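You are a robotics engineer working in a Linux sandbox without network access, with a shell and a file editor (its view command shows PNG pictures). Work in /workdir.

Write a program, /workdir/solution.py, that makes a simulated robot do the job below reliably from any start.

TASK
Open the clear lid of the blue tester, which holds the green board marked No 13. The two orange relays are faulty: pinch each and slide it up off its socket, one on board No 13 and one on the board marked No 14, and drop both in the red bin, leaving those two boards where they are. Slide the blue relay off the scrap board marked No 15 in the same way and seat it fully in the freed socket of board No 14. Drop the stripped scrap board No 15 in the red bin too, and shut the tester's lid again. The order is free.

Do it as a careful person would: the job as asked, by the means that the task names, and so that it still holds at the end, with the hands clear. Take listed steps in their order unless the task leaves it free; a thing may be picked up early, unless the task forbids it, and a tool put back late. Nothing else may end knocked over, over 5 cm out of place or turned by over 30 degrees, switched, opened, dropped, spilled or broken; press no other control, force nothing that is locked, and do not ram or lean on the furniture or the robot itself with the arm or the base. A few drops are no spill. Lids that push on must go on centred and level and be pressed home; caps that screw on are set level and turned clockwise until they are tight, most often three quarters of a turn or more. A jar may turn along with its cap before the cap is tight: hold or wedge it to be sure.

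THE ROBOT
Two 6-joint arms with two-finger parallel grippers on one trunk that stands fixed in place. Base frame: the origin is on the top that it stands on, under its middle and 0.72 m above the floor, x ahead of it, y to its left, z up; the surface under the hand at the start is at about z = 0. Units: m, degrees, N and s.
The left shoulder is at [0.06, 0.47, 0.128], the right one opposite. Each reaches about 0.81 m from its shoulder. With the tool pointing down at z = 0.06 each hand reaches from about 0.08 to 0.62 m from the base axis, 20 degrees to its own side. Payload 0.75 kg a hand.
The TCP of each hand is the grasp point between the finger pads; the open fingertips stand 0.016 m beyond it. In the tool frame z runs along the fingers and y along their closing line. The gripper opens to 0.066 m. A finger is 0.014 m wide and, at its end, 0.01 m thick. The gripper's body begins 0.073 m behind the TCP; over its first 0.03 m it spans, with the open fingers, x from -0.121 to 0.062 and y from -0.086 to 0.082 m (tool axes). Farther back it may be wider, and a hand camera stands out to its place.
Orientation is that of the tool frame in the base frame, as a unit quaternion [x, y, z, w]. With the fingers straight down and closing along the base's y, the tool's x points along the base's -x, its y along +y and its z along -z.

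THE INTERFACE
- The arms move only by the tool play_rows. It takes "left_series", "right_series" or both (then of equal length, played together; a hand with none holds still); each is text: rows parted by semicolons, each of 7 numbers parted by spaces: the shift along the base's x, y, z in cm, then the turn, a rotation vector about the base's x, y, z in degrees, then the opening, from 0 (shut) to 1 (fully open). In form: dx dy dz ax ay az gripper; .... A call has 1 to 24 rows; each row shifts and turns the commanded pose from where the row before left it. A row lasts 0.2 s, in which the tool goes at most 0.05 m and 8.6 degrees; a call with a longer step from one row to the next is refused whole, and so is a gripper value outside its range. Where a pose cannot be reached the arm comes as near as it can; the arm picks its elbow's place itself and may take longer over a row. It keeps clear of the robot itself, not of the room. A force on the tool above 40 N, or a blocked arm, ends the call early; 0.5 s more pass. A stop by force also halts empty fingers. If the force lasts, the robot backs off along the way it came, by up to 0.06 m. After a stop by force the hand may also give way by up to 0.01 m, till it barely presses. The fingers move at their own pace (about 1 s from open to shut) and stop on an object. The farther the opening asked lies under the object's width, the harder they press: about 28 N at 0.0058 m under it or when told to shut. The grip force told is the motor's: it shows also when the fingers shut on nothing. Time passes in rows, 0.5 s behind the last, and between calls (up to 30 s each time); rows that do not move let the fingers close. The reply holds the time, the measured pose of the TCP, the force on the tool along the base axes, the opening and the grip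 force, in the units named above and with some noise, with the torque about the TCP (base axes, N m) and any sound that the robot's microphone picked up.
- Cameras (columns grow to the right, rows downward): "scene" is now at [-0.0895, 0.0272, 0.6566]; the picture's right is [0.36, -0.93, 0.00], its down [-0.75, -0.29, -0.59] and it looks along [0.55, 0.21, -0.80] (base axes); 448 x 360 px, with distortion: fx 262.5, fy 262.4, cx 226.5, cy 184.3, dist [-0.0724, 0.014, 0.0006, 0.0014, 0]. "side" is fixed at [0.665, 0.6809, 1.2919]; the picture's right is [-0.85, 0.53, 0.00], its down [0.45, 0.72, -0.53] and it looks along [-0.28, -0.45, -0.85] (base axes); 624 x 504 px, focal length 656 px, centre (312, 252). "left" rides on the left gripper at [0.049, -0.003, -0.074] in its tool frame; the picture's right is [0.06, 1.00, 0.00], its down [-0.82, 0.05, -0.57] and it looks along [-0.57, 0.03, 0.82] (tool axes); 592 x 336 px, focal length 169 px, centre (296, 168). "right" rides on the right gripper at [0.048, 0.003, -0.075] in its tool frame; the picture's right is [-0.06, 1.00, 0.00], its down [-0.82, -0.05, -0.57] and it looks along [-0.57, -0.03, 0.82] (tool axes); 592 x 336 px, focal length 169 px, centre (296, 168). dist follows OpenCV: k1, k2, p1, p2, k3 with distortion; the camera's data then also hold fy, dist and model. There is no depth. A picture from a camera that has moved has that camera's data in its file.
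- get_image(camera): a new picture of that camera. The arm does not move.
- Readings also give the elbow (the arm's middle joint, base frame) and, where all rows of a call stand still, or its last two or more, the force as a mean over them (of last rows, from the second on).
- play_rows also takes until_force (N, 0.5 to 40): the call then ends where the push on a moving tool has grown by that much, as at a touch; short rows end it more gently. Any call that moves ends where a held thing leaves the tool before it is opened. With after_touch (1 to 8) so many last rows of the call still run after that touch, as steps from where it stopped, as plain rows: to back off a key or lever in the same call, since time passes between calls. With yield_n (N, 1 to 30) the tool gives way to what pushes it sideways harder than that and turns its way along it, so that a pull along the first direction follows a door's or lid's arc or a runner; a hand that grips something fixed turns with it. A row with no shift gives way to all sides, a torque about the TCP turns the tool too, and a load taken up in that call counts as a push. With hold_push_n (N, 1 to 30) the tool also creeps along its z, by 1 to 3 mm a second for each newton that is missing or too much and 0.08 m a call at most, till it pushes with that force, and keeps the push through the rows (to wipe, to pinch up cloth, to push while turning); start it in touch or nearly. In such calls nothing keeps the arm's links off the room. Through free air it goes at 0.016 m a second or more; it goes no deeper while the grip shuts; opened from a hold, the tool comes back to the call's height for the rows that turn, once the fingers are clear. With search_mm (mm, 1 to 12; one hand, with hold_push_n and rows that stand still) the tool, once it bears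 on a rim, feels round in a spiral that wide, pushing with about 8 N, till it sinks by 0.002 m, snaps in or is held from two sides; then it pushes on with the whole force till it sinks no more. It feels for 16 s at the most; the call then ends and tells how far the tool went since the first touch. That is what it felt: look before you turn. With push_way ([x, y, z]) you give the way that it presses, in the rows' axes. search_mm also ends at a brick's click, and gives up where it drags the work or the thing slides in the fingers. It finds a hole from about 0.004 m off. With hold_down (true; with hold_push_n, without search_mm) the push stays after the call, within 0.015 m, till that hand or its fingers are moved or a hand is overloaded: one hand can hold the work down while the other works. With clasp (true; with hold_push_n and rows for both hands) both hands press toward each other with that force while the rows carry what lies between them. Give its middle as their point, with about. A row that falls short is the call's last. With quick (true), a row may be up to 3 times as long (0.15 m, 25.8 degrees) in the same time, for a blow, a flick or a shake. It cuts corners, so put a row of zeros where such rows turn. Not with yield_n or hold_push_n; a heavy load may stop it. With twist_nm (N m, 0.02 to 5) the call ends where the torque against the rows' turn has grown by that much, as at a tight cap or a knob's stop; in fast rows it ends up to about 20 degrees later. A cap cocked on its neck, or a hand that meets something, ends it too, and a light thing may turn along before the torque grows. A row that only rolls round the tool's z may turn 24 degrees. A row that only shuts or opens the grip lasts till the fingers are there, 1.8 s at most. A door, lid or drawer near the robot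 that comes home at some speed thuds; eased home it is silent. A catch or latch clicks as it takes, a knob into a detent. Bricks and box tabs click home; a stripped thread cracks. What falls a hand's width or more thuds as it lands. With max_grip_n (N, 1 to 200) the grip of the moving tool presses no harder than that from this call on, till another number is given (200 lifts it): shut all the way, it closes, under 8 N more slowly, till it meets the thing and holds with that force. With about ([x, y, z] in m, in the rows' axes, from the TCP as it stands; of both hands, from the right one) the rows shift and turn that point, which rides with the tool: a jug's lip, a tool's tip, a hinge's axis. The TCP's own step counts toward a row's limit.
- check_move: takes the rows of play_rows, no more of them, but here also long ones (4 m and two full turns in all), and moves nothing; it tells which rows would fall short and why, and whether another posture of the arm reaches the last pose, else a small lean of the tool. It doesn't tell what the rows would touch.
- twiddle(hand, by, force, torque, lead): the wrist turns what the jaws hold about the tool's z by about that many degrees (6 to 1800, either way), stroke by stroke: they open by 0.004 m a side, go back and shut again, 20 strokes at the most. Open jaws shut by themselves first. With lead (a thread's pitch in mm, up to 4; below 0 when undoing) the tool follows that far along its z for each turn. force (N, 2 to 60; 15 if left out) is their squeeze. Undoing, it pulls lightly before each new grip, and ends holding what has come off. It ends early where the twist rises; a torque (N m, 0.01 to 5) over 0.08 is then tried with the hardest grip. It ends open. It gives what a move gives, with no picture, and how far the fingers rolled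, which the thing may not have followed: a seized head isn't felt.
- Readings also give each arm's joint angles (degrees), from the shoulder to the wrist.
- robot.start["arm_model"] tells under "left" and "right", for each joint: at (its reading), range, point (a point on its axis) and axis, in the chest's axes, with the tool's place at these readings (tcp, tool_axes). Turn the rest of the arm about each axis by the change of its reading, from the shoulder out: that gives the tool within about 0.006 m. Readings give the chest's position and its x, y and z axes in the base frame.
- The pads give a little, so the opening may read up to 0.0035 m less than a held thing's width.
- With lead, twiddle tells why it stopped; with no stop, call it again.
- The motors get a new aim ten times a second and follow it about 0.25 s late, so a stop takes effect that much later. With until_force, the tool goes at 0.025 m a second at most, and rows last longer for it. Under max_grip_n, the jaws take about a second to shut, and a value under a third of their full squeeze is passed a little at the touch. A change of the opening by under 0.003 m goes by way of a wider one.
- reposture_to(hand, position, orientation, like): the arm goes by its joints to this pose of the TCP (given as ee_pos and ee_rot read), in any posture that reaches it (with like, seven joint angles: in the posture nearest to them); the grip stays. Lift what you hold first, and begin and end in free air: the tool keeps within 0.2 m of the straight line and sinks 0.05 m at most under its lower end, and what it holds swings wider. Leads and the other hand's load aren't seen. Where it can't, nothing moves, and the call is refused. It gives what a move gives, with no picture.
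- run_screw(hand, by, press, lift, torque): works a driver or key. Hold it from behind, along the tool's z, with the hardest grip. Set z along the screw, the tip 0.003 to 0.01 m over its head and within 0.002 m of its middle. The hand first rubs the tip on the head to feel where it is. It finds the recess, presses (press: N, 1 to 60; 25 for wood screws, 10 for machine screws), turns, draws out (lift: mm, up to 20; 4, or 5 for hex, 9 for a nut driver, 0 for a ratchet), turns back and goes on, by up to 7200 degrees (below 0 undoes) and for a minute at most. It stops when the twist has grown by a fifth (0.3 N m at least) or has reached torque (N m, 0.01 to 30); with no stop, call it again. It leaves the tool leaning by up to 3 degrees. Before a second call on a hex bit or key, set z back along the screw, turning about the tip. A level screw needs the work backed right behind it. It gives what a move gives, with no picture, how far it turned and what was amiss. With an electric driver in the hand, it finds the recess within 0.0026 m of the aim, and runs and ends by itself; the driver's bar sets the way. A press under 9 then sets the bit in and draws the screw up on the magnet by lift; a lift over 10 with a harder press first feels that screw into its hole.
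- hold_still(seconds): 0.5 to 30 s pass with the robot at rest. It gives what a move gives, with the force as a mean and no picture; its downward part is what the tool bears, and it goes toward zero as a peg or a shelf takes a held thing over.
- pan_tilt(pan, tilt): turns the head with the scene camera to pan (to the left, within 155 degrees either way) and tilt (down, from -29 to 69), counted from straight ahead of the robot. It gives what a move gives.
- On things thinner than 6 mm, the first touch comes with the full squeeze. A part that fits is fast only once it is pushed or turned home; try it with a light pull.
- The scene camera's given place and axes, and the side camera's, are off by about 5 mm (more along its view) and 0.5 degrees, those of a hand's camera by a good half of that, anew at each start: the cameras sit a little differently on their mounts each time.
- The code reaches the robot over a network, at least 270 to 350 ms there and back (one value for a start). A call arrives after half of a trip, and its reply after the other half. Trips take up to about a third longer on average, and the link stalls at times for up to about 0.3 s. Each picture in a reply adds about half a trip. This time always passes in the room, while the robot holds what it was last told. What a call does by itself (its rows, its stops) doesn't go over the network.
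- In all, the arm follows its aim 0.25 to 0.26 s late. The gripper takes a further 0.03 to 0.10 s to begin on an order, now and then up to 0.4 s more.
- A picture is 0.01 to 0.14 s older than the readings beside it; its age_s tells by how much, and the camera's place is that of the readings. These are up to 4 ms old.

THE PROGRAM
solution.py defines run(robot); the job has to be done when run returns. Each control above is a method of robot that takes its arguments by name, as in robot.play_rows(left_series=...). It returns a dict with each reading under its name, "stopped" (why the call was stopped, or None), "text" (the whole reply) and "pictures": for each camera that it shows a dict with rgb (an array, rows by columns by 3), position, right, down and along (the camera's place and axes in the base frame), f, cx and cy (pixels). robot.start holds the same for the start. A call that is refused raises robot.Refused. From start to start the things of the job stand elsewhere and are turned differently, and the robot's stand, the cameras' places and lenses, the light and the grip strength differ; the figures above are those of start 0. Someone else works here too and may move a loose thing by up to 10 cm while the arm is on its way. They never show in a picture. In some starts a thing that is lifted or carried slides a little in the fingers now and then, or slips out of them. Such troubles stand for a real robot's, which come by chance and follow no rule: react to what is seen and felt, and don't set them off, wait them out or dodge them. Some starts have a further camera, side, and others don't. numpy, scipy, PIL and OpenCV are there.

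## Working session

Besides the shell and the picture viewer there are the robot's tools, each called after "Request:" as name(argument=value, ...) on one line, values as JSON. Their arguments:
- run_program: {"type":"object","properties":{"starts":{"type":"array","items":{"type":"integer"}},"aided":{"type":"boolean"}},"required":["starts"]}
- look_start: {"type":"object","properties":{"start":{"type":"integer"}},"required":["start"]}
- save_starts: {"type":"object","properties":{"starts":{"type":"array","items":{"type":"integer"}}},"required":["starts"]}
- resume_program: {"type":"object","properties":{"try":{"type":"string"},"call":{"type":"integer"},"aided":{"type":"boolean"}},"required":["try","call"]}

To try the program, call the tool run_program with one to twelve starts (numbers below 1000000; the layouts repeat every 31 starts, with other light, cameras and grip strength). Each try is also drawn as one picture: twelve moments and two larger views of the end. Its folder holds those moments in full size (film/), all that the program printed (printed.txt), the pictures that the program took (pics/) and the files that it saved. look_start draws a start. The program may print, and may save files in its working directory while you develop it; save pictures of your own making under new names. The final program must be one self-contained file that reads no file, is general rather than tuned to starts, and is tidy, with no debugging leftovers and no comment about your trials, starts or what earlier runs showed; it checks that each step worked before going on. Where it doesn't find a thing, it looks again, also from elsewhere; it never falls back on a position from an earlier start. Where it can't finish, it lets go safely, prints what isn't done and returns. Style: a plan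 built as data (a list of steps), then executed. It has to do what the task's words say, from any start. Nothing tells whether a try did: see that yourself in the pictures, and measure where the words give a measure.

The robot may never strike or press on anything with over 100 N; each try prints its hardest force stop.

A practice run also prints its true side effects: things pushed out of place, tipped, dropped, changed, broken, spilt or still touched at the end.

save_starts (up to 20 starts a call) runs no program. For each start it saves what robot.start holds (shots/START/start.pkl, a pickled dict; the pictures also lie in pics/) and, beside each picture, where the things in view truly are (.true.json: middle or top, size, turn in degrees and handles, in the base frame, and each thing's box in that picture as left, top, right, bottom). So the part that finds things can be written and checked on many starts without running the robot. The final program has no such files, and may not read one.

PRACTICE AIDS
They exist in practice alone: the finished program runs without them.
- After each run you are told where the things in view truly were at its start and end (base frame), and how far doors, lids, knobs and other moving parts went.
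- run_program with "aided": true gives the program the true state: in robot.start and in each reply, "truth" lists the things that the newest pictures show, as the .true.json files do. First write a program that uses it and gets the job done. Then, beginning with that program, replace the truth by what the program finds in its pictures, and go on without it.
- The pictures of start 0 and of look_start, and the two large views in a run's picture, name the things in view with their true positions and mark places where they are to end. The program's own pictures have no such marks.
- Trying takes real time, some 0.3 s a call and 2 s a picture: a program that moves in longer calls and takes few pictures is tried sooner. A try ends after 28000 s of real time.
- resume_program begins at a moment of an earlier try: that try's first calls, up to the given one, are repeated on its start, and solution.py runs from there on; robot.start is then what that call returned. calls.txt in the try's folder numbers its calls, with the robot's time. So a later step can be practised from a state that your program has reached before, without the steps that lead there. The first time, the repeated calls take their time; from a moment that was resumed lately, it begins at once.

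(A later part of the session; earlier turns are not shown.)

Request:
run_program(starts=[118,119,120,121,122,123])

```text
start 118: the program ran to its end; ended at 400 s after 168 calls; force stops 0; side effects: none; picture: runs/041_start118/film.png
truly, at the start (base frame, m): tester lid middle [0.386, 0.37, 0.089], turned to -0.0 degrees (shut 0.0, open 85.0); relay middle [0.392, 0.422, 0.069], turned -90.0 degrees; reject bin middle [0.265, -0.102, 0.063], turned 97.0 degrees; relay middle [0.222, 0.152, 0.017], turned -90.0 degrees; relay middle [0.382, 0.152, 0.017], turned -90.0 degrees; relay socket of board No 14 top [0.222, 0.152, 0.002], turned -90.0 degrees; circuit board middle [0.38, 0.1, 0.01], turned -90.0 degrees; lid middle [0.43, -0.52, 0.236], turned -90.0 degrees; tester power switch middle [0.267, 0.285, 0.071], turned to 0.0 degrees (shut 0.0, open 90.0); deionised water bottle middle [0.43, -0.52, 0.122], turned -90.0 degrees; tester start button middle [0.267, 0.335, 0.061], slid to -0.0 (shut 0.0, open 0.004); circuit board middle [0.39, 0.37, 0.062], turned -90.0 degrees; board tester middle [0.355, 0.37, 0.035], turned -90.0 degrees; antistatic brush middle [0.27, -0.55, 0.018], turned -90.0 degrees; spare gripper jaw middle [0.26, -0.46, 0.006], turned -90.0 degrees; stock bin middle [0.315, -0.295, 0.063], turned -90.0 degrees
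truly, at the end (base frame, m): tester lid middle [0.386, 0.37, 0.089], turned to -0.0 degrees (shut 0.0, open 85.0); relay middle [0.219, -0.104, 0.019], turned -56.0 degrees; reject bin middle [0.263, -0.101, 0.063], turned 97.0 degrees; relay middle [0.284, -0.115, 0.02], turned -88.0 degrees; relay middle [0.225, 0.15, 0.017], turned -90.0 degrees; relay socket of board No 14 top [0.225, 0.15, 0.002], turned -91.0 degrees; circuit board middle [0.244, -0.092, 0.045], turned -173.0 degrees; lid middle [0.43, -0.52, 0.236], turned -90.0 degrees; tester power switch middle [0.267, 0.285, 0.071], turned to 0.0 degrees (shut 0.0, open 90.0); tester start button middle [0.267, 0.335, 0.061], slid to -0.0 (shut 0.0, open 0.004); deionised water bottle middle [0.43, -0.52, 0.122], turned -90.0 degrees; circuit board middle [0.39, 0.369, 0.062], turned -90.0 degrees; board tester middle [0.355, 0.37, 0.035], turned -90.0 degrees; antistatic brush middle [0.27, -0.55, 0.018], turned -90.0 degrees; spare gripper jaw middle [0.26, -0.46, 0.006], turned -90.0 degrees; stock bin middle [0.315, -0.295, 0.063], turned -90.0 degrees
truly, parts that move: tester lid turns from 0 (shut) to 85 (open) degrees: -0 at the start, -0 to 82.7 on the way, -0 at the end; tester power switch turns from 0 (shut) to 90 (open) degrees: 0 at the start, 0 to 0 on the way, 0 at the end; tester start button slides from 0 (shut) to 4 (open) mm: -0 at the start, -0 to -0 on the way, -0 at the end
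find the boards and the bin
open the tester's lid
drop the relay of board No 13 in the bin
shut the tester's lid
drop the relay of board No 14 in the bin
seat the blue relay on board No 14
drop board No 15 in the bin
see that the blue relay is still seated
take the hand clear
All done.

start 119: the program ran to its end; ended at 485 s after 203 calls; force stops 0; side effects: none; picture: runs/041_start119/film.png
truly, at the start (base frame, m): tester lid middle [0.386, 0.37, 0.089], turned to -0.0 degrees (shut 0.0, open 85.0); relay middle [0.392, 0.422, 0.069], turned -90.0 degrees; reject bin middle [0.262, -0.125, 0.063], turned 88.0 degrees; relay middle [0.222, 0.152, 0.017], turned -90.0 degrees; relay middle [0.382, 0.152, 0.017], turned -90.0 degrees; relay socket of board No 14 top [0.222, 0.152, 0.002], turned -90.0 degrees; circuit board middle [0.38, 0.1, 0.01], turned -90.0 degrees; lid middle [0.43, -0.52, 0.236], turned -90.0 degrees; tester power switch middle [0.267, 0.285, 0.071], turned to 0.0 degrees (shut 0.0, open 90.0); deionised water bottle middle [0.43, -0.52, 0.122], turned -90.0 degrees; tester start button middle [0.267, 0.335, 0.061], slid to -0.0 (shut 0.0, open 0.004); circuit board middle [0.39, 0.37, 0.062], turned -90.0 degrees; board tester middle [0.355, 0.37, 0.035], turned -90.0 degrees; antistatic brush middle [0.27, -0.55, 0.018], turned -90.0 degrees; spare gripper jaw middle [0.26, -0.46, 0.006], turned -90.0 degrees; stock bin middle [0.315, -0.295, 0.063], turned -90.0 degrees
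truly, at the end (base frame, m): tester lid middle [0.386, 0.37, 0.089], turned to -0.0 degrees (shut 0.0, open 85.0); relay middle [0.178, -0.139, 0.019], turned -90.0 degrees; reject bin middle [0.263, -0.119, 0.063], turned 89.0 degrees; relay middle [0.283, -0.116, 0.019], turned -62.0 degrees; relay middle [0.223, 0.151, 0.017], turned -90.0 degrees; relay socket of board No 14 top [0.222, 0.152, 0.002], turned -90.0 degrees; circuit board middle [0.248, -0.123, 0.044], turned 178.0 degrees; lid middle [0.43, -0.52, 0.236], turned -90.0 degrees; tester power switch middle [0.267, 0.285, 0.071], turned to 0.0 degrees (shut 0.0, open 90.0); tester start button middle [0.267, 0.335, 0.061], slid to -0.0 (shut 0.0, open 0.004); deionised water bottle middle [0.43, -0.52, 0.122], turned -90.0 degrees; circuit board middle [0.39, 0.369, 0.062], turned -90.0 degrees; board tester middle [0.355, 0.37, 0.035], turned -90.0 degrees; antistatic brush middle [0.27, -0.55, 0.018], turned -90.0 degrees; spare gripper jaw middle [0.26, -0.46, 0.006], turned -90.0 degrees; stock bin middle [0.315, -0.295, 0.063], turned -90.0 degrees
truly, parts that move: tester lid turns from 0 (shut) to 85 (open) degrees: -0 at the start, -0 to 81.5 on the way, -0 at the end; tester power switch turns from 0 (shut) to 90 (open) degrees: 0 at the start, 0 to 0 on the way, 0 at the end; tester start button slides from 0 (shut) to 4 (open) mm: -0 at the start, -0 to -0 on the way, -0 at the end
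find the boards and the bin
open the tester's lid
drop the relay of board No 13 in the bin
shut the tester's lid
drop the relay of board No 14 in the bin
seat the blue relay on board No 14
drop board No 15 in the bin
  setback: stopped in row 1 (left hand): the held thing left the tool; the commanded pose is now the measured one
see that the blue relay is still seated
take the hand clear
All done.

start 120: the program ran to its end; ended at 428 s after 182 calls; force stops 0; side effects: none; picture: runs/041_start120/film.png
truly, at the start (base frame, m): tester lid middle [0.386, 0.47, 0.089], turned to -0.0 degrees (shut 0.0, open 85.0); relay middle [0.392, 0.522, 0.069], turned -90.0 degrees; reject bin middle [0.462, -0.004, 0.063], turned 94.0 degrees; relay middle [0.222, 0.252, 0.017], turned -90.0 degrees; relay middle [0.382, 0.252, 0.017], turned -90.0 degrees; relay socket of board No 14 top [0.222, 0.252, 0.002], turned -90.0 degrees; circuit board middle [0.38, 0.2, 0.01], turned -90.0 degrees; lid middle [0.43, -0.42, 0.236], turned -90.0 degrees; deionised water bottle middle [0.43, -0.42, 0.122], turned -90.0 degrees; tester power switch middle [0.267, 0.385, 0.071], turned to 0.0 degrees (shut 0.0, open 90.0); antistatic brush middle [0.27, -0.45, 0.018], turned -90.0 degrees; tester start button middle [0.267, 0.435, 0.061], slid to -0.0 (shut 0.0, open 0.004); circuit board middle [0.435, -0.61, 0.064], turned -90.0 degrees; spare gripper jaw middle [0.26, -0.36, 0.006], turned -90.0 degrees; circuit board middle [0.475, -0.61, 0.064], turned -90.0 degrees; circuit board middle [0.39, 0.47, 0.062], turned -90.0 degrees
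truly, at the end (base frame, m): tester lid middle [0.386, 0.47, 0.089], turned to -0.0 degrees (shut 0.0, open 85.0); relay middle [0.383, -0.046, 0.02], turned -121.0 degrees; reject bin middle [0.462, -0.003, 0.063], turned 95.0 degrees; relay middle [0.525, 0.026, 0.019], turned -171.0 degrees; relay middle [0.224, 0.249, 0.017], turned -90.0 degrees; relay socket of board No 14 top [0.223, 0.25, 0.002], turned -90.0 degrees; circuit board middle [0.463, -0.012, 0.045], turned -175.0 degrees; lid middle [0.43, -0.42, 0.236], turned -90.0 degrees; tester power switch middle [0.267, 0.385, 0.071], turned to 0.0 degrees (shut 0.0, open 90.0); deionised water bottle middle [0.43, -0.42, 0.122], turned -90.0 degrees; tester start button middle [0.267, 0.435, 0.061], slid to -0.0 (shut 0.0, open 0.004); antistatic brush middle [0.27, -0.45, 0.018], turned -90.0 degrees; circuit board middle [0.221, 0.198, 0.01], turned -90.0 degrees; circuit board middle [0.435, -0.61, 0.064], turned -90.0 degrees; spare gripper jaw middle [0.26, -0.36, 0.006], turned -90.0 degrees; circuit board middle [0.39, 0.47, 0.062], turned -90.0 degrees
truly, parts that move: tester lid turns from 0 (shut) to 85 (open) degrees: -0 at the start, -0 to 84 on the way, -0 at the end; tester power switch turns from 0 (shut) to 90 (open) degrees: 0 at the start, 0 to 0 on the way, 0 at the end; tester start button slides from 0 (shut) to 4 (open) mm: -0 at the start, -0 to -0 on the way, -0 at the end; loader magazine door turns from 0 (shut) to 90 (open) degrees: 0 at the start, 0 to 0 on the way, 0 at the end
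find the boards and the bin
open the tester's lid
drop the relay of board No 13 in the bin
shut the tester's lid
drop the relay of board No 14 in the bin
seat the blue relay on board No 14
drop board No 15 in the bin
see that the blue relay is still seated
take the hand clear
All done.

start 121: the program ran to its end; ended at 407 s after 182 calls; force stops 0; side effects: none; picture: runs/041_start121/film.png
truly, at the start (base frame, m): tester lid middle [0.386, 0.42, 0.089], turned to -0.0 degrees (shut 0.0, open 85.0); relay middle [0.392, 0.472, 0.069], turned -90.0 degrees; reject bin middle [0.313, -0.055, 0.063], turned 101.0 degrees; relay middle [0.222, 0.202, 0.017], turned -90.0 degrees; relay middle [0.382, 0.202, 0.017], turned -90.0 degrees; relay socket of board No 14 top [0.222, 0.202, 0.002], turned -90.0 degrees; circuit board middle [0.38, 0.15, 0.01], turned -90.0 degrees; lid middle [0.43, -0.47, 0.236], turned -90.0 degrees; deionised water bottle middle [0.43, -0.47, 0.122], turned -90.0 degrees; tester power switch middle [0.267, 0.335, 0.071], turned to 0.0 degrees (shut 0.0, open 90.0); tester start button middle [0.267, 0.385, 0.061], slid to -0.0 (shut 0.0, open 0.004); circuit board middle [0.39, 0.42, 0.062], turned -90.0 degrees; antistatic brush middle [0.27, -0.5, 0.018], turned -90.0 degrees; board tester middle [0.355, 0.42, 0.035], turned -90.0 degrees; spare gripper jaw middle [0.26, -0.41, 0.006], turned -90.0 degrees; circuit board middle [0.435, -0.66, 0.064], turned -90.0 degrees
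truly, at the end (base frame, m): tester lid middle [0.386, 0.42, 0.089], turned to -0.0 degrees (shut 0.0, open 85.0); relay middle [0.254, -0.092, 0.019], turned -135.0 degrees; reject bin middle [0.313, -0.055, 0.063], turned 100.0 degrees; relay middle [0.33, -0.074, 0.02], turned -127.0 degrees; relay middle [0.223, 0.2, 0.017], turned -90.0 degrees; relay socket of board No 14 top [0.223, 0.2, 0.002], turned -90.0 degrees; circuit board middle [0.301, -0.037, 0.039], turned -170.0 degrees; lid middle [0.43, -0.47, 0.236], turned -90.0 degrees; tester power switch middle [0.267, 0.335, 0.071], turned to 0.0 degrees (shut 0.0, open 90.0); tester start button middle [0.267, 0.385, 0.061], slid to -0.0 (shut 0.0, open 0.004); deionised water bottle middle [0.43, -0.47, 0.122], turned -90.0 degrees; antistatic brush middle [0.27, -0.5, 0.018], turned -90.0 degrees; circuit board middle [0.39, 0.42, 0.062], turned -90.0 degrees; board tester middle [0.355, 0.42, 0.035], turned -90.0 degrees; spare gripper jaw middle [0.26, -0.41, 0.006], turned -90.0 degrees; circuit board middle [0.221, 0.148, 0.01], turned -90.0 degrees
truly, parts that move: tester lid turns from 0 (shut) to 85 (open) degrees: -0 at the start, -0 to 83.5 on the way, -0 at the end; tester power switch turns from 0 (shut) to 90 (open) degrees: 0 at the start, 0 to 0 on the way, 0 at the end; tester start button slides from 0 (shut) to 4 (open) mm: -0 at the start, -0 to -0 on the way, -0 at the end
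find the boards and the bin
open the tester's lid
drop the relay of board No 13 in the bin
shut the tester's lid
drop the relay of board No 14 in the bin
seat the blue relay on board No 14
drop board No 15 in the bin
see that the blue relay is still seated
take the hand clear
All done.

start 122: the program ran to its end; ended at 411 s after 172 calls; force stops 0; side effects: none; picture: runs/041_start122/film.png
truly, at the start (base frame, m): tester lid middle [0.386, 0.42, 0.089], turned to -0.0 degrees (shut 0.0, open 85.0); relay middle [0.392, 0.472, 0.069], turned -90.0 degrees; reject bin middle [0.393, -0.038, 0.063], turned 86.0 degrees; relay middle [0.222, 0.202, 0.017], turned -90.0 degrees; relay middle [0.382, 0.202, 0.017], turned -90.0 degrees; relay socket of board No 14 top [0.222, 0.202, 0.002], turned -90.0 degrees; circuit board middle [0.38, 0.15, 0.01], turned -90.0 degrees; lid middle [0.43, -0.47, 0.236], turned -90.0 degrees; tester power switch middle [0.267, 0.335, 0.071], turned to 0.0 degrees (shut 0.0, open 90.0); deionised water bottle middle [0.43, -0.47, 0.122], turned -90.0 degrees; tester start button middle [0.267, 0.385, 0.061], slid to -0.0 (shut 0.0, open 0.004); circuit board middle [0.39, 0.42, 0.062], turned -90.0 degrees; antistatic brush middle [0.27, -0.5, 0.018], turned -90.0 degrees; board tester middle [0.355, 0.42, 0.035], turned -90.0 degrees; spare gripper jaw middle [0.26, -0.41, 0.006], turned -90.0 degrees; circuit board middle [0.435, -0.66, 0.064], turned -90.0 degrees
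truly, at the end (base frame, m): tester lid middle [0.386, 0.42, 0.089], turned to -0.0 degrees (shut 0.0, open 85.0); relay middle [0.322, -0.066, 0.019], turned -89.0 degrees; reject bin middle [0.393, -0.038, 0.063], turned 86.0 degrees; relay middle [0.405, -0.051, 0.019], turned -57.0 degrees; relay middle [0.223, 0.2, 0.017], turned -90.0 degrees; relay socket of board No 14 top [0.223, 0.2, 0.002], turned -90.0 degrees; circuit board middle [0.38, -0.021, 0.04], turned 176.0 degrees; lid middle [0.43, -0.47, 0.236], turned -90.0 degrees; tester power switch middle [0.267, 0.335, 0.071], turned to 0.0 degrees (shut 0.0, open 90.0); tester start button middle [0.267, 0.385, 0.061], slid to -0.0 (shut 0.0, open 0.004); deionised water bottle middle [0.43, -0.47, 0.122], turned -90.0 degrees; antistatic brush middle [0.27, -0.5, 0.018], turned -90.0 degrees; circuit board middle [0.389, 0.42, 0.062], turned -90.0 degrees; board tester middle [0.355, 0.42, 0.035], turned -90.0 degrees; spare gripper jaw middle [0.26, -0.41, 0.006], turned -90.0 degrees; circuit board middle [0.221, 0.148, 0.01], turned -90.0 degrees
truly, parts that move: tester lid turns from 0 (shut) to 85 (open) degrees: -0 at the start, -0 to 83.4 on the way, -0 at the end; tester power switch turns from 0 (shut) to 90 (open) degrees: 0 at the start, 0 to 0 on the way, 0 at the end; tester start button slides from 0 (shut) to 4 (open) mm: -0 at the start, -0 to -0 on the way, -0 at the end; loader magazine door turns from 0 (shut) to 90 (open) degrees: 0 at the start, 0 to 0 on the way, 0 at the end
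find the boards and the bin
open the tester's lid
drop the relay of board No 13 in the bin
shut the tester's lid
drop the relay of board No 14 in the bin
seat the blue relay on board No 14
drop board No 15 in the bin
see that the blue relay is still seated
take the hand clear
All done.

start 123: the program ran to its end; ended at 391 s after 167 calls; force stops 0; side effects: none; picture: runs/041_start123/film.png
truly, at the start (base frame, m): tester lid middle [0.386, 0.42, 0.089], turned to -0.0 degrees (shut 0.0, open 85.0); relay middle [0.392, 0.472, 0.069], turned -90.0 degrees; reject bin middle [0.243, -0.051, 0.063], turned -92.0 degrees; relay middle [0.222, 0.202, 0.017], turned -90.0 degrees; relay middle [0.382, 0.202, 0.017], turned -90.0 degrees; relay socket of board No 14 top [0.222, 0.202, 0.002], turned -90.0 degrees; circuit board middle [0.38, 0.15, 0.01], turned -90.0 degrees; lid middle [0.43, -0.47, 0.236], turned -90.0 degrees; deionised water bottle middle [0.43, -0.47, 0.122], turned -90.0 degrees; tester start button middle [0.267, 0.385, 0.061], slid to -0.0 (shut 0.0, open 0.004); tester power switch middle [0.267, 0.335, 0.071], turned to 0.0 degrees (shut 0.0, open 90.0); antistatic brush middle [0.27, -0.5, 0.018], turned -90.0 degrees; circuit board middle [0.39, 0.42, 0.062], turned -90.0 degrees; spare gripper jaw middle [0.26, -0.41, 0.006], turned -90.0 degrees; board tester middle [0.355, 0.42, 0.035], turned -90.0 degrees; circuit board middle [0.435, -0.66, 0.064], turned -90.0 degrees
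truly, at the end (base frame, m): tester lid middle [0.386, 0.42, 0.089], turned to -0.0 degrees (shut 0.0, open 85.0); relay middle [0.171, -0.025, 0.019], turned 73.0 degrees; reject bin middle [0.243, -0.047, 0.063], turned -92.0 degrees; relay middle [0.252, -0.047, 0.019], turned -94.0 degrees; relay middle [0.222, 0.2, 0.017], turned -90.0 degrees; relay socket of board No 14 top [0.222, 0.201, 0.002], turned -90.0 degrees; circuit board middle [0.235, -0.031, 0.047], turned 178.0 degrees; lid middle [0.43, -0.47, 0.236], turned -90.0 degrees; tester power switch middle [0.267, 0.335, 0.071], turned to 0.0 degrees (shut 0.0, open 90.0); tester start button middle [0.267, 0.385, 0.061], slid to -0.0 (shut 0.0, open 0.004); deionised water bottle middle [0.43, -0.47, 0.122], turned -90.0 degrees; antistatic brush middle [0.27, -0.5, 0.018], turned -90.0 degrees; circuit board middle [0.39, 0.42, 0.062], turned -90.0 degrees; board tester middle [0.355, 0.42, 0.035], turned -90.0 degrees; spare gripper jaw middle [0.26, -0.41, 0.006], turned -90.0 degrees; circuit board middle [0.22, 0.149, 0.01], turned -90.0 degrees
truly, parts that move: tester lid turns from 0 (shut) to 85 (open) degrees: -0 at the start, -0 to 83.7 on the way, -0 at the end; tester start button slides from 0 (shut) to 4 (open) mm: -0 at the start, -0 to -0 on the way, -0 at the end; tester power switch turns from 0 (shut) to 90 (open) degrees: 0 at the start, 0 to 0 on the way, 0 at the end
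find the boards and the bin
open the tester's lid
drop the relay of board No 13 in the bin
shut the tester's lid
drop the relay of board No 14 in the bin
seat the blue relay on board No 14
drop board No 15 in the bin
see that the blue relay is still seated
take the hand clear
All done.
```

Request:
run_program(starts=[124,125,126,127,128,129])

```text
start 124: the program ran to its end; ended at 382 s after 163 calls; force stops 0; side effects: none; picture: runs/042_start124/film.png
truly, at the start (base frame, m): tester lid middle [0.386, 0.42, 0.089], turned to -0.0 degrees (shut 0.0, open 85.0); relay middle [0.392, 0.472, 0.069], turned -90.0 degrees; reject bin middle [0.317, -0.035, 0.063], turned 85.0 degrees; relay middle [0.222, 0.202, 0.017], turned -90.0 degrees; relay middle [0.382, 0.202, 0.017], turned -90.0 degrees; relay socket of board No 14 top [0.222, 0.202, 0.002], turned -90.0 degrees; circuit board middle [0.38, 0.15, 0.01], turned -90.0 degrees; lid middle [0.43, -0.47, 0.236], turned -90.0 degrees; deionised water bottle middle [0.43, -0.47, 0.122], turned -90.0 degrees; tester power switch middle [0.267, 0.335, 0.071], turned to 0.0 degrees (shut 0.0, open 90.0); tester start button middle [0.267, 0.385, 0.061], slid to -0.0 (shut 0.0, open 0.004); antistatic brush middle [0.27, -0.5, 0.018], turned -90.0 degrees; circuit board middle [0.39, 0.42, 0.062], turned -90.0 degrees; board tester middle [0.355, 0.42, 0.035], turned -90.0 degrees; spare gripper jaw middle [0.26, -0.41, 0.006], turned -90.0 degrees; circuit board middle [0.435, -0.66, 0.064], turned -90.0 degrees
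truly, at the end (base frame, m): tester lid middle [0.386, 0.42, 0.089], turned to -0.0 degrees (shut 0.0, open 85.0); relay middle [0.251, -0.026, 0.029], turned -91.0 degrees; reject bin middle [0.316, -0.035, 0.063], turned 85.0 degrees; relay middle [0.322, -0.039, 0.019], turned -89.0 degrees; relay middle [0.223, 0.201, 0.017], turned -90.0 degrees; relay socket of board No 14 top [0.222, 0.202, 0.002], turned -90.0 degrees; circuit board middle [0.337, -0.022, 0.047], turned 174.0 degrees; lid middle [0.43, -0.47, 0.236], turned -90.0 degrees; tester power switch middle [0.267, 0.335, 0.071], turned to 0.0 degrees (shut 0.0, open 90.0); tester start button middle [0.267, 0.385, 0.061], slid to -0.0 (shut 0.0, open 0.004); deionised water bottle middle [0.43, -0.47, 0.122], turned -90.0 degrees; antistatic brush middle [0.27, -0.5, 0.018], turned -90.0 degrees; circuit board middle [0.388, 0.419, 0.062], turned -90.0 degrees; board tester middle [0.355, 0.42, 0.035], turned -90.0 degrees; spare gripper jaw middle [0.26, -0.41, 0.006], turned -90.0 degrees; circuit board middle [0.22, 0.15, 0.01], turned -90.0 degrees
truly, parts that move: tester lid turns from 0 (shut) to 85 (open) degrees: -0 at the start, -0 to 83.4 on the way, -0 at the end; tester power switch turns from 0 (shut) to 90 (open) degrees: 0 at the start, 0 to 0 on the way, 0 at the end; tester start button slides from 0 (shut) to 4 (open) mm: -0 at the start, -0 to -0 on the way, -0 at the end
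find the boards and the bin
open the tester's lid
drop the relay of board No 13 in the bin
shut the tester's lid
drop the relay of board No 14 in the bin
seat the blue relay on board No 14
drop board No 15 in the bin
see that the blue relay is still seated
take the hand clear
All done.

start 125: the program ran to its end; ended at 410 s after 173 calls; force stops 0; side effects: none; picture: runs/042_start125/film.png
truly, at the start (base frame, m): tester lid middle [0.386, 0.37, 0.089], turned to -0.0 degrees (shut 0.0, open 85.0); relay middle [0.392, 0.422, 0.069], turned -90.0 degrees; reject bin middle [0.335, -0.09, 0.063], turned 100.0 degrees; relay middle [0.222, 0.152, 0.017], turned -90.0 degrees; relay middle [0.382, 0.152, 0.017], turned -90.0 degrees; relay socket of board No 14 top [0.222, 0.152, 0.002], turned -90.0 degrees; circuit board middle [0.38, 0.1, 0.01], turned -90.0 degrees; lid middle [0.43, -0.52, 0.236], turned -90.0 degrees; deionised water bottle middle [0.43, -0.52, 0.122], turned -90.0 degrees; circuit board middle [0.39, 0.37, 0.062], turned -90.0 degrees; tester start button middle [0.267, 0.335, 0.061], slid to -0.0 (shut 0.0, open 0.004); antistatic brush middle [0.27, -0.55, 0.018], turned -90.0 degrees; board tester middle [0.355, 0.37, 0.035], turned -90.0 degrees; spare gripper jaw middle [0.26, -0.46, 0.006], turned -90.0 degrees; stock bin middle [0.315, -0.295, 0.063], turned -90.0 degrees; tester power switch middle [0.267, 0.285, 0.071], turned to 0.0 degrees (shut 0.0, open 90.0)
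truly, at the end (base frame, m): tester lid middle [0.386, 0.37, 0.089], turned to -0.0 degrees (shut 0.0, open 85.0); relay middle [0.254, -0.142, 0.02], turned -19.0 degrees; reject bin middle [0.334, -0.089, 0.063], turned 100.0 degrees; relay middle [0.415, -0.076, 0.019], turned -34.0 degrees; relay middle [0.224, 0.151, 0.017], turned -90.0 degrees; relay socket of board No 14 top [0.223, 0.152, 0.002], turned -90.0 degrees; circuit board middle [0.311, -0.076, 0.036], turned -169.0 degrees; lid middle [0.43, -0.52, 0.236], turned -90.0 degrees; tester power switch middle [0.267, 0.285, 0.071], turned to 0.0 degrees (shut 0.0, open 90.0); tester start button middle [0.267, 0.335, 0.061], slid to -0.0 (shut 0.0, open 0.004); deionised water bottle middle [0.43, -0.52, 0.122], turned -90.0 degrees; circuit board middle [0.39, 0.37, 0.062], turned -90.0 degrees; board tester middle [0.355, 0.37, 0.035], turned -90.0 degrees; antistatic brush middle [0.27, -0.55, 0.018], turned -90.0 degrees; spare gripper jaw middle [0.26, -0.46, 0.006], turned -90.0 degrees; stock bin middle [0.315, -0.295, 0.063], turned -90.0 degrees
truly, parts that move: tester lid turns from 0 (shut) to 85 (open) degrees: -0 at the start, -0 to 83.8 on the way, -0 at the end; tester start button slides from 0 (shut) to 4 (open) mm: -0 at the start, -0 to -0 on the way, -0 at the end; tester power switch turns from 0 (shut) to 90 (open) degrees: 0 at the start, 0 to 0 on the way, 0 at the end
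find the boards and the bin
open the tester's lid
drop the relay of board No 13 in the bin
shut the tester's lid
drop the relay of board No 14 in the bin
seat the blue relay on board No 14
drop board No 15 in the bin
see that the blue relay is still seated
take the hand clear
All done.

start 126: the program ran to its end; ended at 407 s after 168 calls; force stops 0; side effects: none; picture: runs/042_start126/film.png
truly, at the start (base frame, m): tester lid middle [0.386, 0.37, 0.089], turned to -0.0 degrees (shut 0.0, open 85.0); relay middle [0.392, 0.422, 0.069], turned -90.0 degrees; reject bin middle [0.406, -0.095, 0.063], turned 85.0 degrees; relay middle [0.222, 0.152, 0.017], turned -90.0 degrees; relay middle [0.382, 0.152, 0.017], turned -90.0 degrees; relay socket of board No 14 top [0.222, 0.152, 0.002], turned -90.0 degrees; circuit board middle [0.38, 0.1, 0.01], turned -90.0 degrees; lid middle [0.43, -0.52, 0.236], turned -90.0 degrees; deionised water bottle middle [0.43, -0.52, 0.122], turned -90.0 degrees; tester start button middle [0.267, 0.335, 0.061], slid to -0.0 (shut 0.0, open 0.004); tester power switch middle [0.267, 0.285, 0.071], turned to 0.0 degrees (shut 0.0, open 90.0); circuit board middle [0.39, 0.37, 0.062], turned -90.0 degrees; antistatic brush middle [0.27, -0.55, 0.018], turned -90.0 degrees; spare gripper jaw middle [0.26, -0.46, 0.006], turned -90.0 degrees; board tester middle [0.355, 0.37, 0.035], turned -90.0 degrees; stock bin middle [0.315, -0.295, 0.063], turned -90.0 degrees
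truly, at the end (base frame, m): tester lid middle [0.386, 0.37, 0.089], turned to -0.0 degrees (shut 0.0, open 85.0); relay middle [0.334, -0.13, 0.019], turned -3.0 degrees; reject bin middle [0.407, -0.094, 0.063], turned 86.0 degrees; relay middle [0.481, -0.131, 0.02], turned 149.0 degrees; relay middle [0.223, 0.15, 0.017], turned -90.0 degrees; relay socket of board No 14 top [0.222, 0.151, 0.002], turned -90.0 degrees; circuit board middle [0.405, -0.078, 0.036], turned 176.0 degrees; lid middle [0.43, -0.52, 0.236], turned -90.0 degrees; tester power switch middle [0.267, 0.285, 0.071], turned to 0.0 degrees (shut 0.0, open 90.0); tester start button middle [0.267, 0.335, 0.061], slid to -0.0 (shut 0.0, open 0.004); deionised water bottle middle [0.43, -0.52, 0.122], turned -90.0 degrees; circuit board middle [0.39, 0.37, 0.062], turned -90.0 degrees; board tester middle [0.355, 0.37, 0.035], turned -90.0 degrees; antistatic brush middle [0.27, -0.55, 0.018], turned -90.0 degrees; spare gripper jaw middle [0.26, -0.46, 0.006], turned -90.0 degrees; stock bin middle [0.315, -0.295, 0.063], turned -90.0 degrees
truly, parts that move: tester lid turns from 0 (shut) to 85 (open) degrees: -0 at the start, -0 to 84.3 on the way, -0 at the end; tester start button slides from 0 (shut) to 4 (open) mm: -0 at the start, -0 to -0 on the way, -0 at the end; tester power switch turns from 0 (shut) to 90 (open) degrees: 0 at the start, 0 to 0 on the way, 0 at the end; loader magazine door turns from 0 (shut) to 90 (open) degrees: 0 at the start, 0 to 0 on the way, 0 at the end
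find the boards and the bin
open the tester's lid
drop the relay of board No 13 in the bin
shut the tester's lid
drop the relay of board No 14 in the bin
seat the blue relay on board No 14
drop board No 15 in the bin
see that the blue relay is still seated
take the hand clear
All done.

start 127: the program ran to its end; ended at 409 s after 173 calls; force stops 0; side effects: none; picture: runs/042_start127/film.png
truly, at the start (base frame, m): tester lid middle [0.386, 0.47, 0.089], turned to -0.0 degrees (shut 0.0, open 85.0); relay middle [0.392, 0.522, 0.069], turned -90.0 degrees; reject bin middle [0.369, 0.017, 0.063], turned -92.0 degrees; relay middle [0.222, 0.252, 0.017], turned -90.0 degrees; relay middle [0.382, 0.252, 0.017], turned -90.0 degrees; relay socket of board No 14 top [0.222, 0.252, 0.002], turned -90.0 degrees; circuit board middle [0.38, 0.2, 0.01], turned -90.0 degrees; lid middle [0.43, -0.42, 0.236], turned -90.0 degrees; deionised water bottle middle [0.43, -0.42, 0.122], turned -90.0 degrees; antistatic brush middle [0.27, -0.45, 0.018], turned -90.0 degrees; tester power switch middle [0.267, 0.385, 0.071], turned to 0.0 degrees (shut 0.0, open 90.0); circuit board middle [0.435, -0.61, 0.064], turned -90.0 degrees; tester start button middle [0.267, 0.435, 0.061], slid to -0.0 (shut 0.0, open 0.004); spare gripper jaw middle [0.26, -0.36, 0.006], turned -90.0 degrees; circuit board middle [0.475, -0.61, 0.064], turned -90.0 degrees; circuit board middle [0.39, 0.47, 0.062], turned -90.0 degrees
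truly, at the end (base frame, m): tester lid middle [0.386, 0.47, 0.089], turned to -0.0 degrees (shut 0.0, open 85.0); relay middle [0.314, 0.043, 0.019], turned -21.0 degrees; reject bin middle [0.368, 0.019, 0.063], turned -92.0 degrees; relay middle [0.397, 0.031, 0.019], turned -94.0 degrees; relay middle [0.224, 0.248, 0.017], turned -90.0 degrees; relay socket of board No 14 top [0.223, 0.249, 0.002], turned -90.0 degrees; circuit board middle [0.357, 0.027, 0.044], turned 177.0 degrees; lid middle [0.43, -0.42, 0.236], turned -90.0 degrees; tester power switch middle [0.267, 0.385, 0.071], turned to 0.0 degrees (shut 0.0, open 90.0); deionised water bottle middle [0.43, -0.42, 0.122], turned -90.0 degrees; tester start button middle [0.267, 0.435, 0.061], slid to -0.0 (shut 0.0, open 0.004); antistatic brush middle [0.27, -0.45, 0.018], turned -90.0 degrees; circuit board middle [0.221, 0.197, 0.01], turned -90.0 degrees; circuit board middle [0.435, -0.61, 0.064], turned -90.0 degrees; spare gripper jaw middle [0.26, -0.36, 0.006], turned -90.0 degrees; circuit board middle [0.391, 0.47, 0.062], turned -90.0 degrees
truly, parts that move: tester lid turns from 0 (shut) to 85 (open) degrees: -0 at the start, -0 to 82.7 on the way, -0 at the end; tester power switch turns from 0 (shut) to 90 (open) degrees: 0 at the start, 0 to 0 on the way, 0 at the end; tester start button slides from 0 (shut) to 4 (open) mm: -0 at the start, -0 to -0 on the way, -0 at the end; loader magazine door turns from 0 (shut) to 90 (open) degrees: 0 at the start, 0 to 0 on the way, 0 at the end
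find the boards and the bin
open the tester's lid
drop the relay of board No 13 in the bin
shut the tester's lid
drop the relay of board No 14 in the bin
seat the blue relay on board No 14
drop board No 15 in the bin
see that the blue relay is still seated
take the hand clear
All done.

start 128: the program ran to its end; ended at 400 s after 173 calls; force stops 0; side effects: none; picture: runs/042_start128/film.png
truly, at the start (base frame, m): tester lid middle [0.386, 0.47, 0.089], turned to -0.0 degrees (shut 0.0, open 85.0); relay middle [0.392, 0.522, 0.069], turned -90.0 degrees; reject bin middle [0.416, -0.004, 0.063], turned -88.0 degrees; relay middle [0.222, 0.252, 0.017], turned -90.0 degrees; relay middle [0.382, 0.252, 0.017], turned -90.0 degrees; relay socket of board No 14 top [0.222, 0.252, 0.002], turned -90.0 degrees; circuit board middle [0.38, 0.2, 0.01], turned -90.0 degrees; lid middle [0.43, -0.42, 0.236], turned -90.0 degrees; deionised water bottle middle [0.43, -0.42, 0.122], turned -90.0 degrees; tester power switch middle [0.267, 0.385, 0.071], turned to 0.0 degrees (shut 0.0, open 90.0); antistatic brush middle [0.27, -0.45, 0.018], turned -90.0 degrees; tester start button middle [0.267, 0.435, 0.061], slid to -0.0 (shut 0.0, open 0.004); circuit board middle [0.435, -0.61, 0.064], turned -90.0 degrees; spare gripper jaw middle [0.26, -0.36, 0.006], turned -90.0 degrees; circuit board middle [0.475, -0.61, 0.064], turned -90.0 degrees; circuit board middle [0.39, 0.47, 0.062], turned -90.0 degrees
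truly, at the end (base frame, m): tester lid middle [0.386, 0.47, 0.089], turned to -0.0 degrees (shut 0.0, open 85.0); relay middle [0.351, -0.036, 0.019], turned 118.0 degrees; reject bin middle [0.416, -0.004, 0.063], turned -88.0 degrees; relay middle [0.433, -0.007, 0.019], turned -94.0 degrees; relay middle [0.223, 0.25, 0.017], turned -90.0 degrees; relay socket of board No 14 top [0.223, 0.251, 0.002], turned -90.0 degrees; circuit board middle [0.403, 0.009, 0.044], turned -177.0 degrees; lid middle [0.43, -0.42, 0.236], turned -90.0 degrees; tester power switch middle [0.267, 0.385, 0.071], turned to 0.0 degrees (shut 0.0, open 90.0); deionised water bottle middle [0.43, -0.42, 0.122], turned -90.0 degrees; tester start button middle [0.267, 0.435, 0.061], slid to -0.0 (shut 0.0, open 0.004); antistatic brush middle [0.27, -0.45, 0.018], turned -90.0 degrees; circuit board middle [0.221, 0.199, 0.01], turned -90.0 degrees; circuit board middle [0.435, -0.61, 0.064], turned -90.0 degrees; spare gripper jaw middle [0.26, -0.36, 0.006], turned -90.0 degrees; circuit board middle [0.39, 0.469, 0.062], turned -90.0 degrees
truly, parts that move: tester lid turns from 0 (shut) to 85 (open) degrees: -0 at the start, -0 to 83.4 on the way, -0 at the end; tester power switch turns from 0 (shut) to 90 (open) degrees: 0 at the start, 0 to 0 on the way, 0 at the end; tester start button slides from 0 (shut) to 4 (open) mm: -0 at the start, -0 to -0 on the way, -0 at the end; loader magazine door turns from 0 (shut) to 90 (open) degrees: 0 at the start, 0 to 0 on the way, 0 at the end
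find the boards and the bin
open the tester's lid
drop the relay of board No 13 in the bin
shut the tester's lid
drop the relay of board No 14 in the bin
seat the blue relay on board No 14
drop board No 15 in the bin
see that the blue relay is still seated
take the hand clear
All done.

start 129: the program ran to its end; ended at 397 s after 169 calls; force stops 0; side effects: none; picture: runs/042_start129/film.png
truly, at the start (base frame, m): tester lid middle [0.386, 0.42, 0.089], turned to -0.0 degrees (shut 0.0, open 85.0); relay middle [0.392, 0.472, 0.069], turned -90.0 degrees; reject bin middle [0.249, -0.049, 0.063], turned -74.0 degrees; relay middle [0.222, 0.202, 0.017], turned -90.0 degrees; relay middle [0.382, 0.202, 0.017], turned -90.0 degrees; relay socket of board No 14 top [0.222, 0.202, 0.002], turned -90.0 degrees; circuit board middle [0.38, 0.15, 0.01], turned -90.0 degrees; lid middle [0.43, -0.47, 0.236], turned -90.0 degrees; deionised water bottle middle [0.43, -0.47, 0.122], turned -90.0 degrees; circuit board middle [0.39, 0.42, 0.062], turned -90.0 degrees; tester start button middle [0.267, 0.385, 0.061], slid to -0.0 (shut 0.0, open 0.004); tester power switch middle [0.267, 0.335, 0.071], turned to 0.0 degrees (shut 0.0, open 90.0); board tester middle [0.355, 0.42, 0.035], turned -90.0 degrees; antistatic brush middle [0.27, -0.5, 0.018], turned -90.0 degrees; spare gripper jaw middle [0.26, -0.41, 0.006], turned -90.0 degrees; circuit board middle [0.435, -0.66, 0.064], turned -90.0 degrees
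truly, at the end (base frame, m): tester lid middle [0.386, 0.42, 0.089], turned to -0.0 degrees (shut 0.0, open 85.0); relay middle [0.179, -0.074, 0.02], turned -171.0 degrees; reject bin middle [0.249, -0.05, 0.063], turned -74.0 degrees; relay middle [0.264, -0.049, 0.019], turned -72.0 degrees; relay middle [0.223, 0.202, 0.017], turned -90.0 degrees; relay socket of board No 14 top [0.222, 0.202, 0.002], turned -90.0 degrees; circuit board middle [0.236, -0.031, 0.042], turned -164.0 degrees; lid middle [0.43, -0.47, 0.236], turned -90.0 degrees; tester power switch middle [0.267, 0.335, 0.071], turned to 0.0 degrees (shut 0.0, open 90.0); tester start button middle [0.267, 0.385, 0.061], slid to -0.0 (shut 0.0, open 0.004); deionised water bottle middle [0.43, -0.47, 0.122], turned -90.0 degrees; antistatic brush middle [0.27, -0.5, 0.018], turned -90.0 degrees; circuit board middle [0.39, 0.421, 0.062], turned -90.0 degrees; board tester middle [0.355, 0.42, 0.035], turned -90.0 degrees; spare gripper jaw middle [0.26, -0.41, 0.006], turned -90.0 degrees; circuit board middle [0.22, 0.15, 0.01], turned -90.0 degrees
truly, parts that move: tester lid turns from 0 (shut) to 85 (open) degrees: -0 at the start, -0 to 83.8 on the way, -0 at the end; tester start button slides from 0 (shut) to 4 (open) mm: -0 at the start, -0 to -0 on the way, -0 at the end; tester power switch turns from 0 (shut) to 90 (open) degrees: 0 at the start, 0 to 0 on the way, 0 at the end
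find the boards and the bin
open the tester's lid
drop the relay of board No 13 in the bin
shut the tester's lid
drop the relay of board No 14 in the bin
seat the blue relay on board No 14
drop board No 15 in the bin
see that the blue relay is still seated
take the hand clear
All done.
```

```bash
cd /workdir && cp solution.py /workdir/tools/final_31of31.py && md5sum solution.py && cat tools/bd.sh src/z_drop.py; for r in 038_start103 039_start106 041_start119; do echo == $r; grep -n -i -B1 -A3 "left the tool" runs/$r/calls.txt | cut -c1-170 | head -8; tail -n 2 runs/$r/calls.txt | cut -c1-120; done; ls runs/041_start119 runs/041_start119/film
```

```text
8802c285130f4e858b7e66fe07bbeea8  solution.py
#!/bin/bash
cd /workdir; tools/build.sh src/z_dev.py; sed "s/@MODE@/$1/; s/@SEED@/${2:-0}/" src/z_drop.py >> solution.py

# deliberate releases, for testing the recovery
MODE='@MODE@'
if MODE=='blue': TRIES=14; PLAN=[p for p in PLAN if 'lid' not in p[0] and 'No 13' not in p[0] and 'board No 15' not in p[0]]
if MODE=='board': TRIES=14; PLAN=[p for p in PLAN if 'find' in p[0] or 'drop board' in p[0]]; _sv=Job.survey
if MODE=='orange': TRIES=14; PLAN=PLAN[:5]
_carry=Job.carry
class DR: left={}; rng=None
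def truth(job,name):
    t=job.robot.get_image(camera='scene').get('truth') or []
    return ' '.join(f"{x['centre']}{x.get('yaw')}/{x.get('tilt','')}" for x in t if x['name']==name and -0.2<x['centre'][1] and x['centre'][1:] not in([0.422,0.069],[0.472,0.069],[0.522,0.069]) and not (name!='relay' and x['centre'][2]==0.062))
def carry(job,goal):
    import sys
    caller=sys._getframe(1).f_code.co_name; arm=job.arm
    if DR.rng is None: DR.rng=np.random.default_rng(int(abs(job.bin[0,3])*1e7)+@SEED@)
    r=DR.rng
    key=(caller,job.load is BOARD_BOX,job.binned>0)
    left=DR.left.setdefault(key,{'all':1,'orange':2*(caller=='carry_over_bin'),'blue':2*(caller=='move_relay'),'board':4*key[1]}[MODE])
    if not left or caller=='set_down': return _carry(job,goal)
    f=r.uniform(0.25,0.75) if MODE=='board' else r.uniform(0,1)
    if MODE=='blue':
        p=job.seat(14)[:3,3]+(0.16*f,r.uniform(-0.01,0.02),r.uniform(0.035,0.06))
        arm.travel(pointing(p,lean=r.uniform(-40,25),spin=r.uniform(-60,60)),0.12)
    else:
        def part(*w):
            ys=np.array([abs(placed(inv(job.bin)@t@job.hold,(0,0,0))[1]) for t in w])
            g(*w[:1+int(np.argmax(ys<0.075+0.09*f-0.02))])
        g=arm.glide; arm.glide=part
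        try: _carry(job,goal)
        finally: del arm.glide
    DR.left[key]-=1; job.let_go(0.008); job.robot.hold_still(seconds=1)
    builtins.print(f"#{LOG.n} REL {f:.2f} z{arm.tool[2,3]:.2f}",truth(job,'circuit board' if key[1] else 'relay'))
    raise Setback('test')
Job.carry=carry
if MODE=='board':
    def strip(job):
        if 15 in job.sockets: job.pull_relay(15)
        elif job.hold is None: return
        job.carry_over_bin(lambda: job.along_bin((0,0,0))@pointing((0,0,0.19))); job.let_go(0.012)
    PLAN.insert(1,('strip',(strip,),True))
== 038_start103
188 437.8 s reposture_to
189 441.6 s play_rows
== 039_start106
206 478.0 s reposture_to
207 481.7 s play_rows
== 041_start119
202 480.5 s reposture_to
203 484.7 s play_rows
runs/041_start119:
calls.txt
film
film.png
pics
printed.txt
solution.py

runs/041_start119/film:
00_0s.png
01_17s.png
02_56s.png
03_79s.png
04_103s.png
05_137s.png
06_181s.png
07_241s.png
08_304s.png
09_376s.png
10_451s.png
11_485s.png
```

```bash
cd /workdir && tools/bd.sh orange 7 && tail -n 3 solution.py | cut -c1-100
```

```text
        elif job.hold is None: return
        job.carry_over_bin(lambda: job.along_bin((0,0,0))@pointing((0,0,0.19))); job.let_go(0.012)
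    PLAN.insert(1,('strip',(strip,),True))
```

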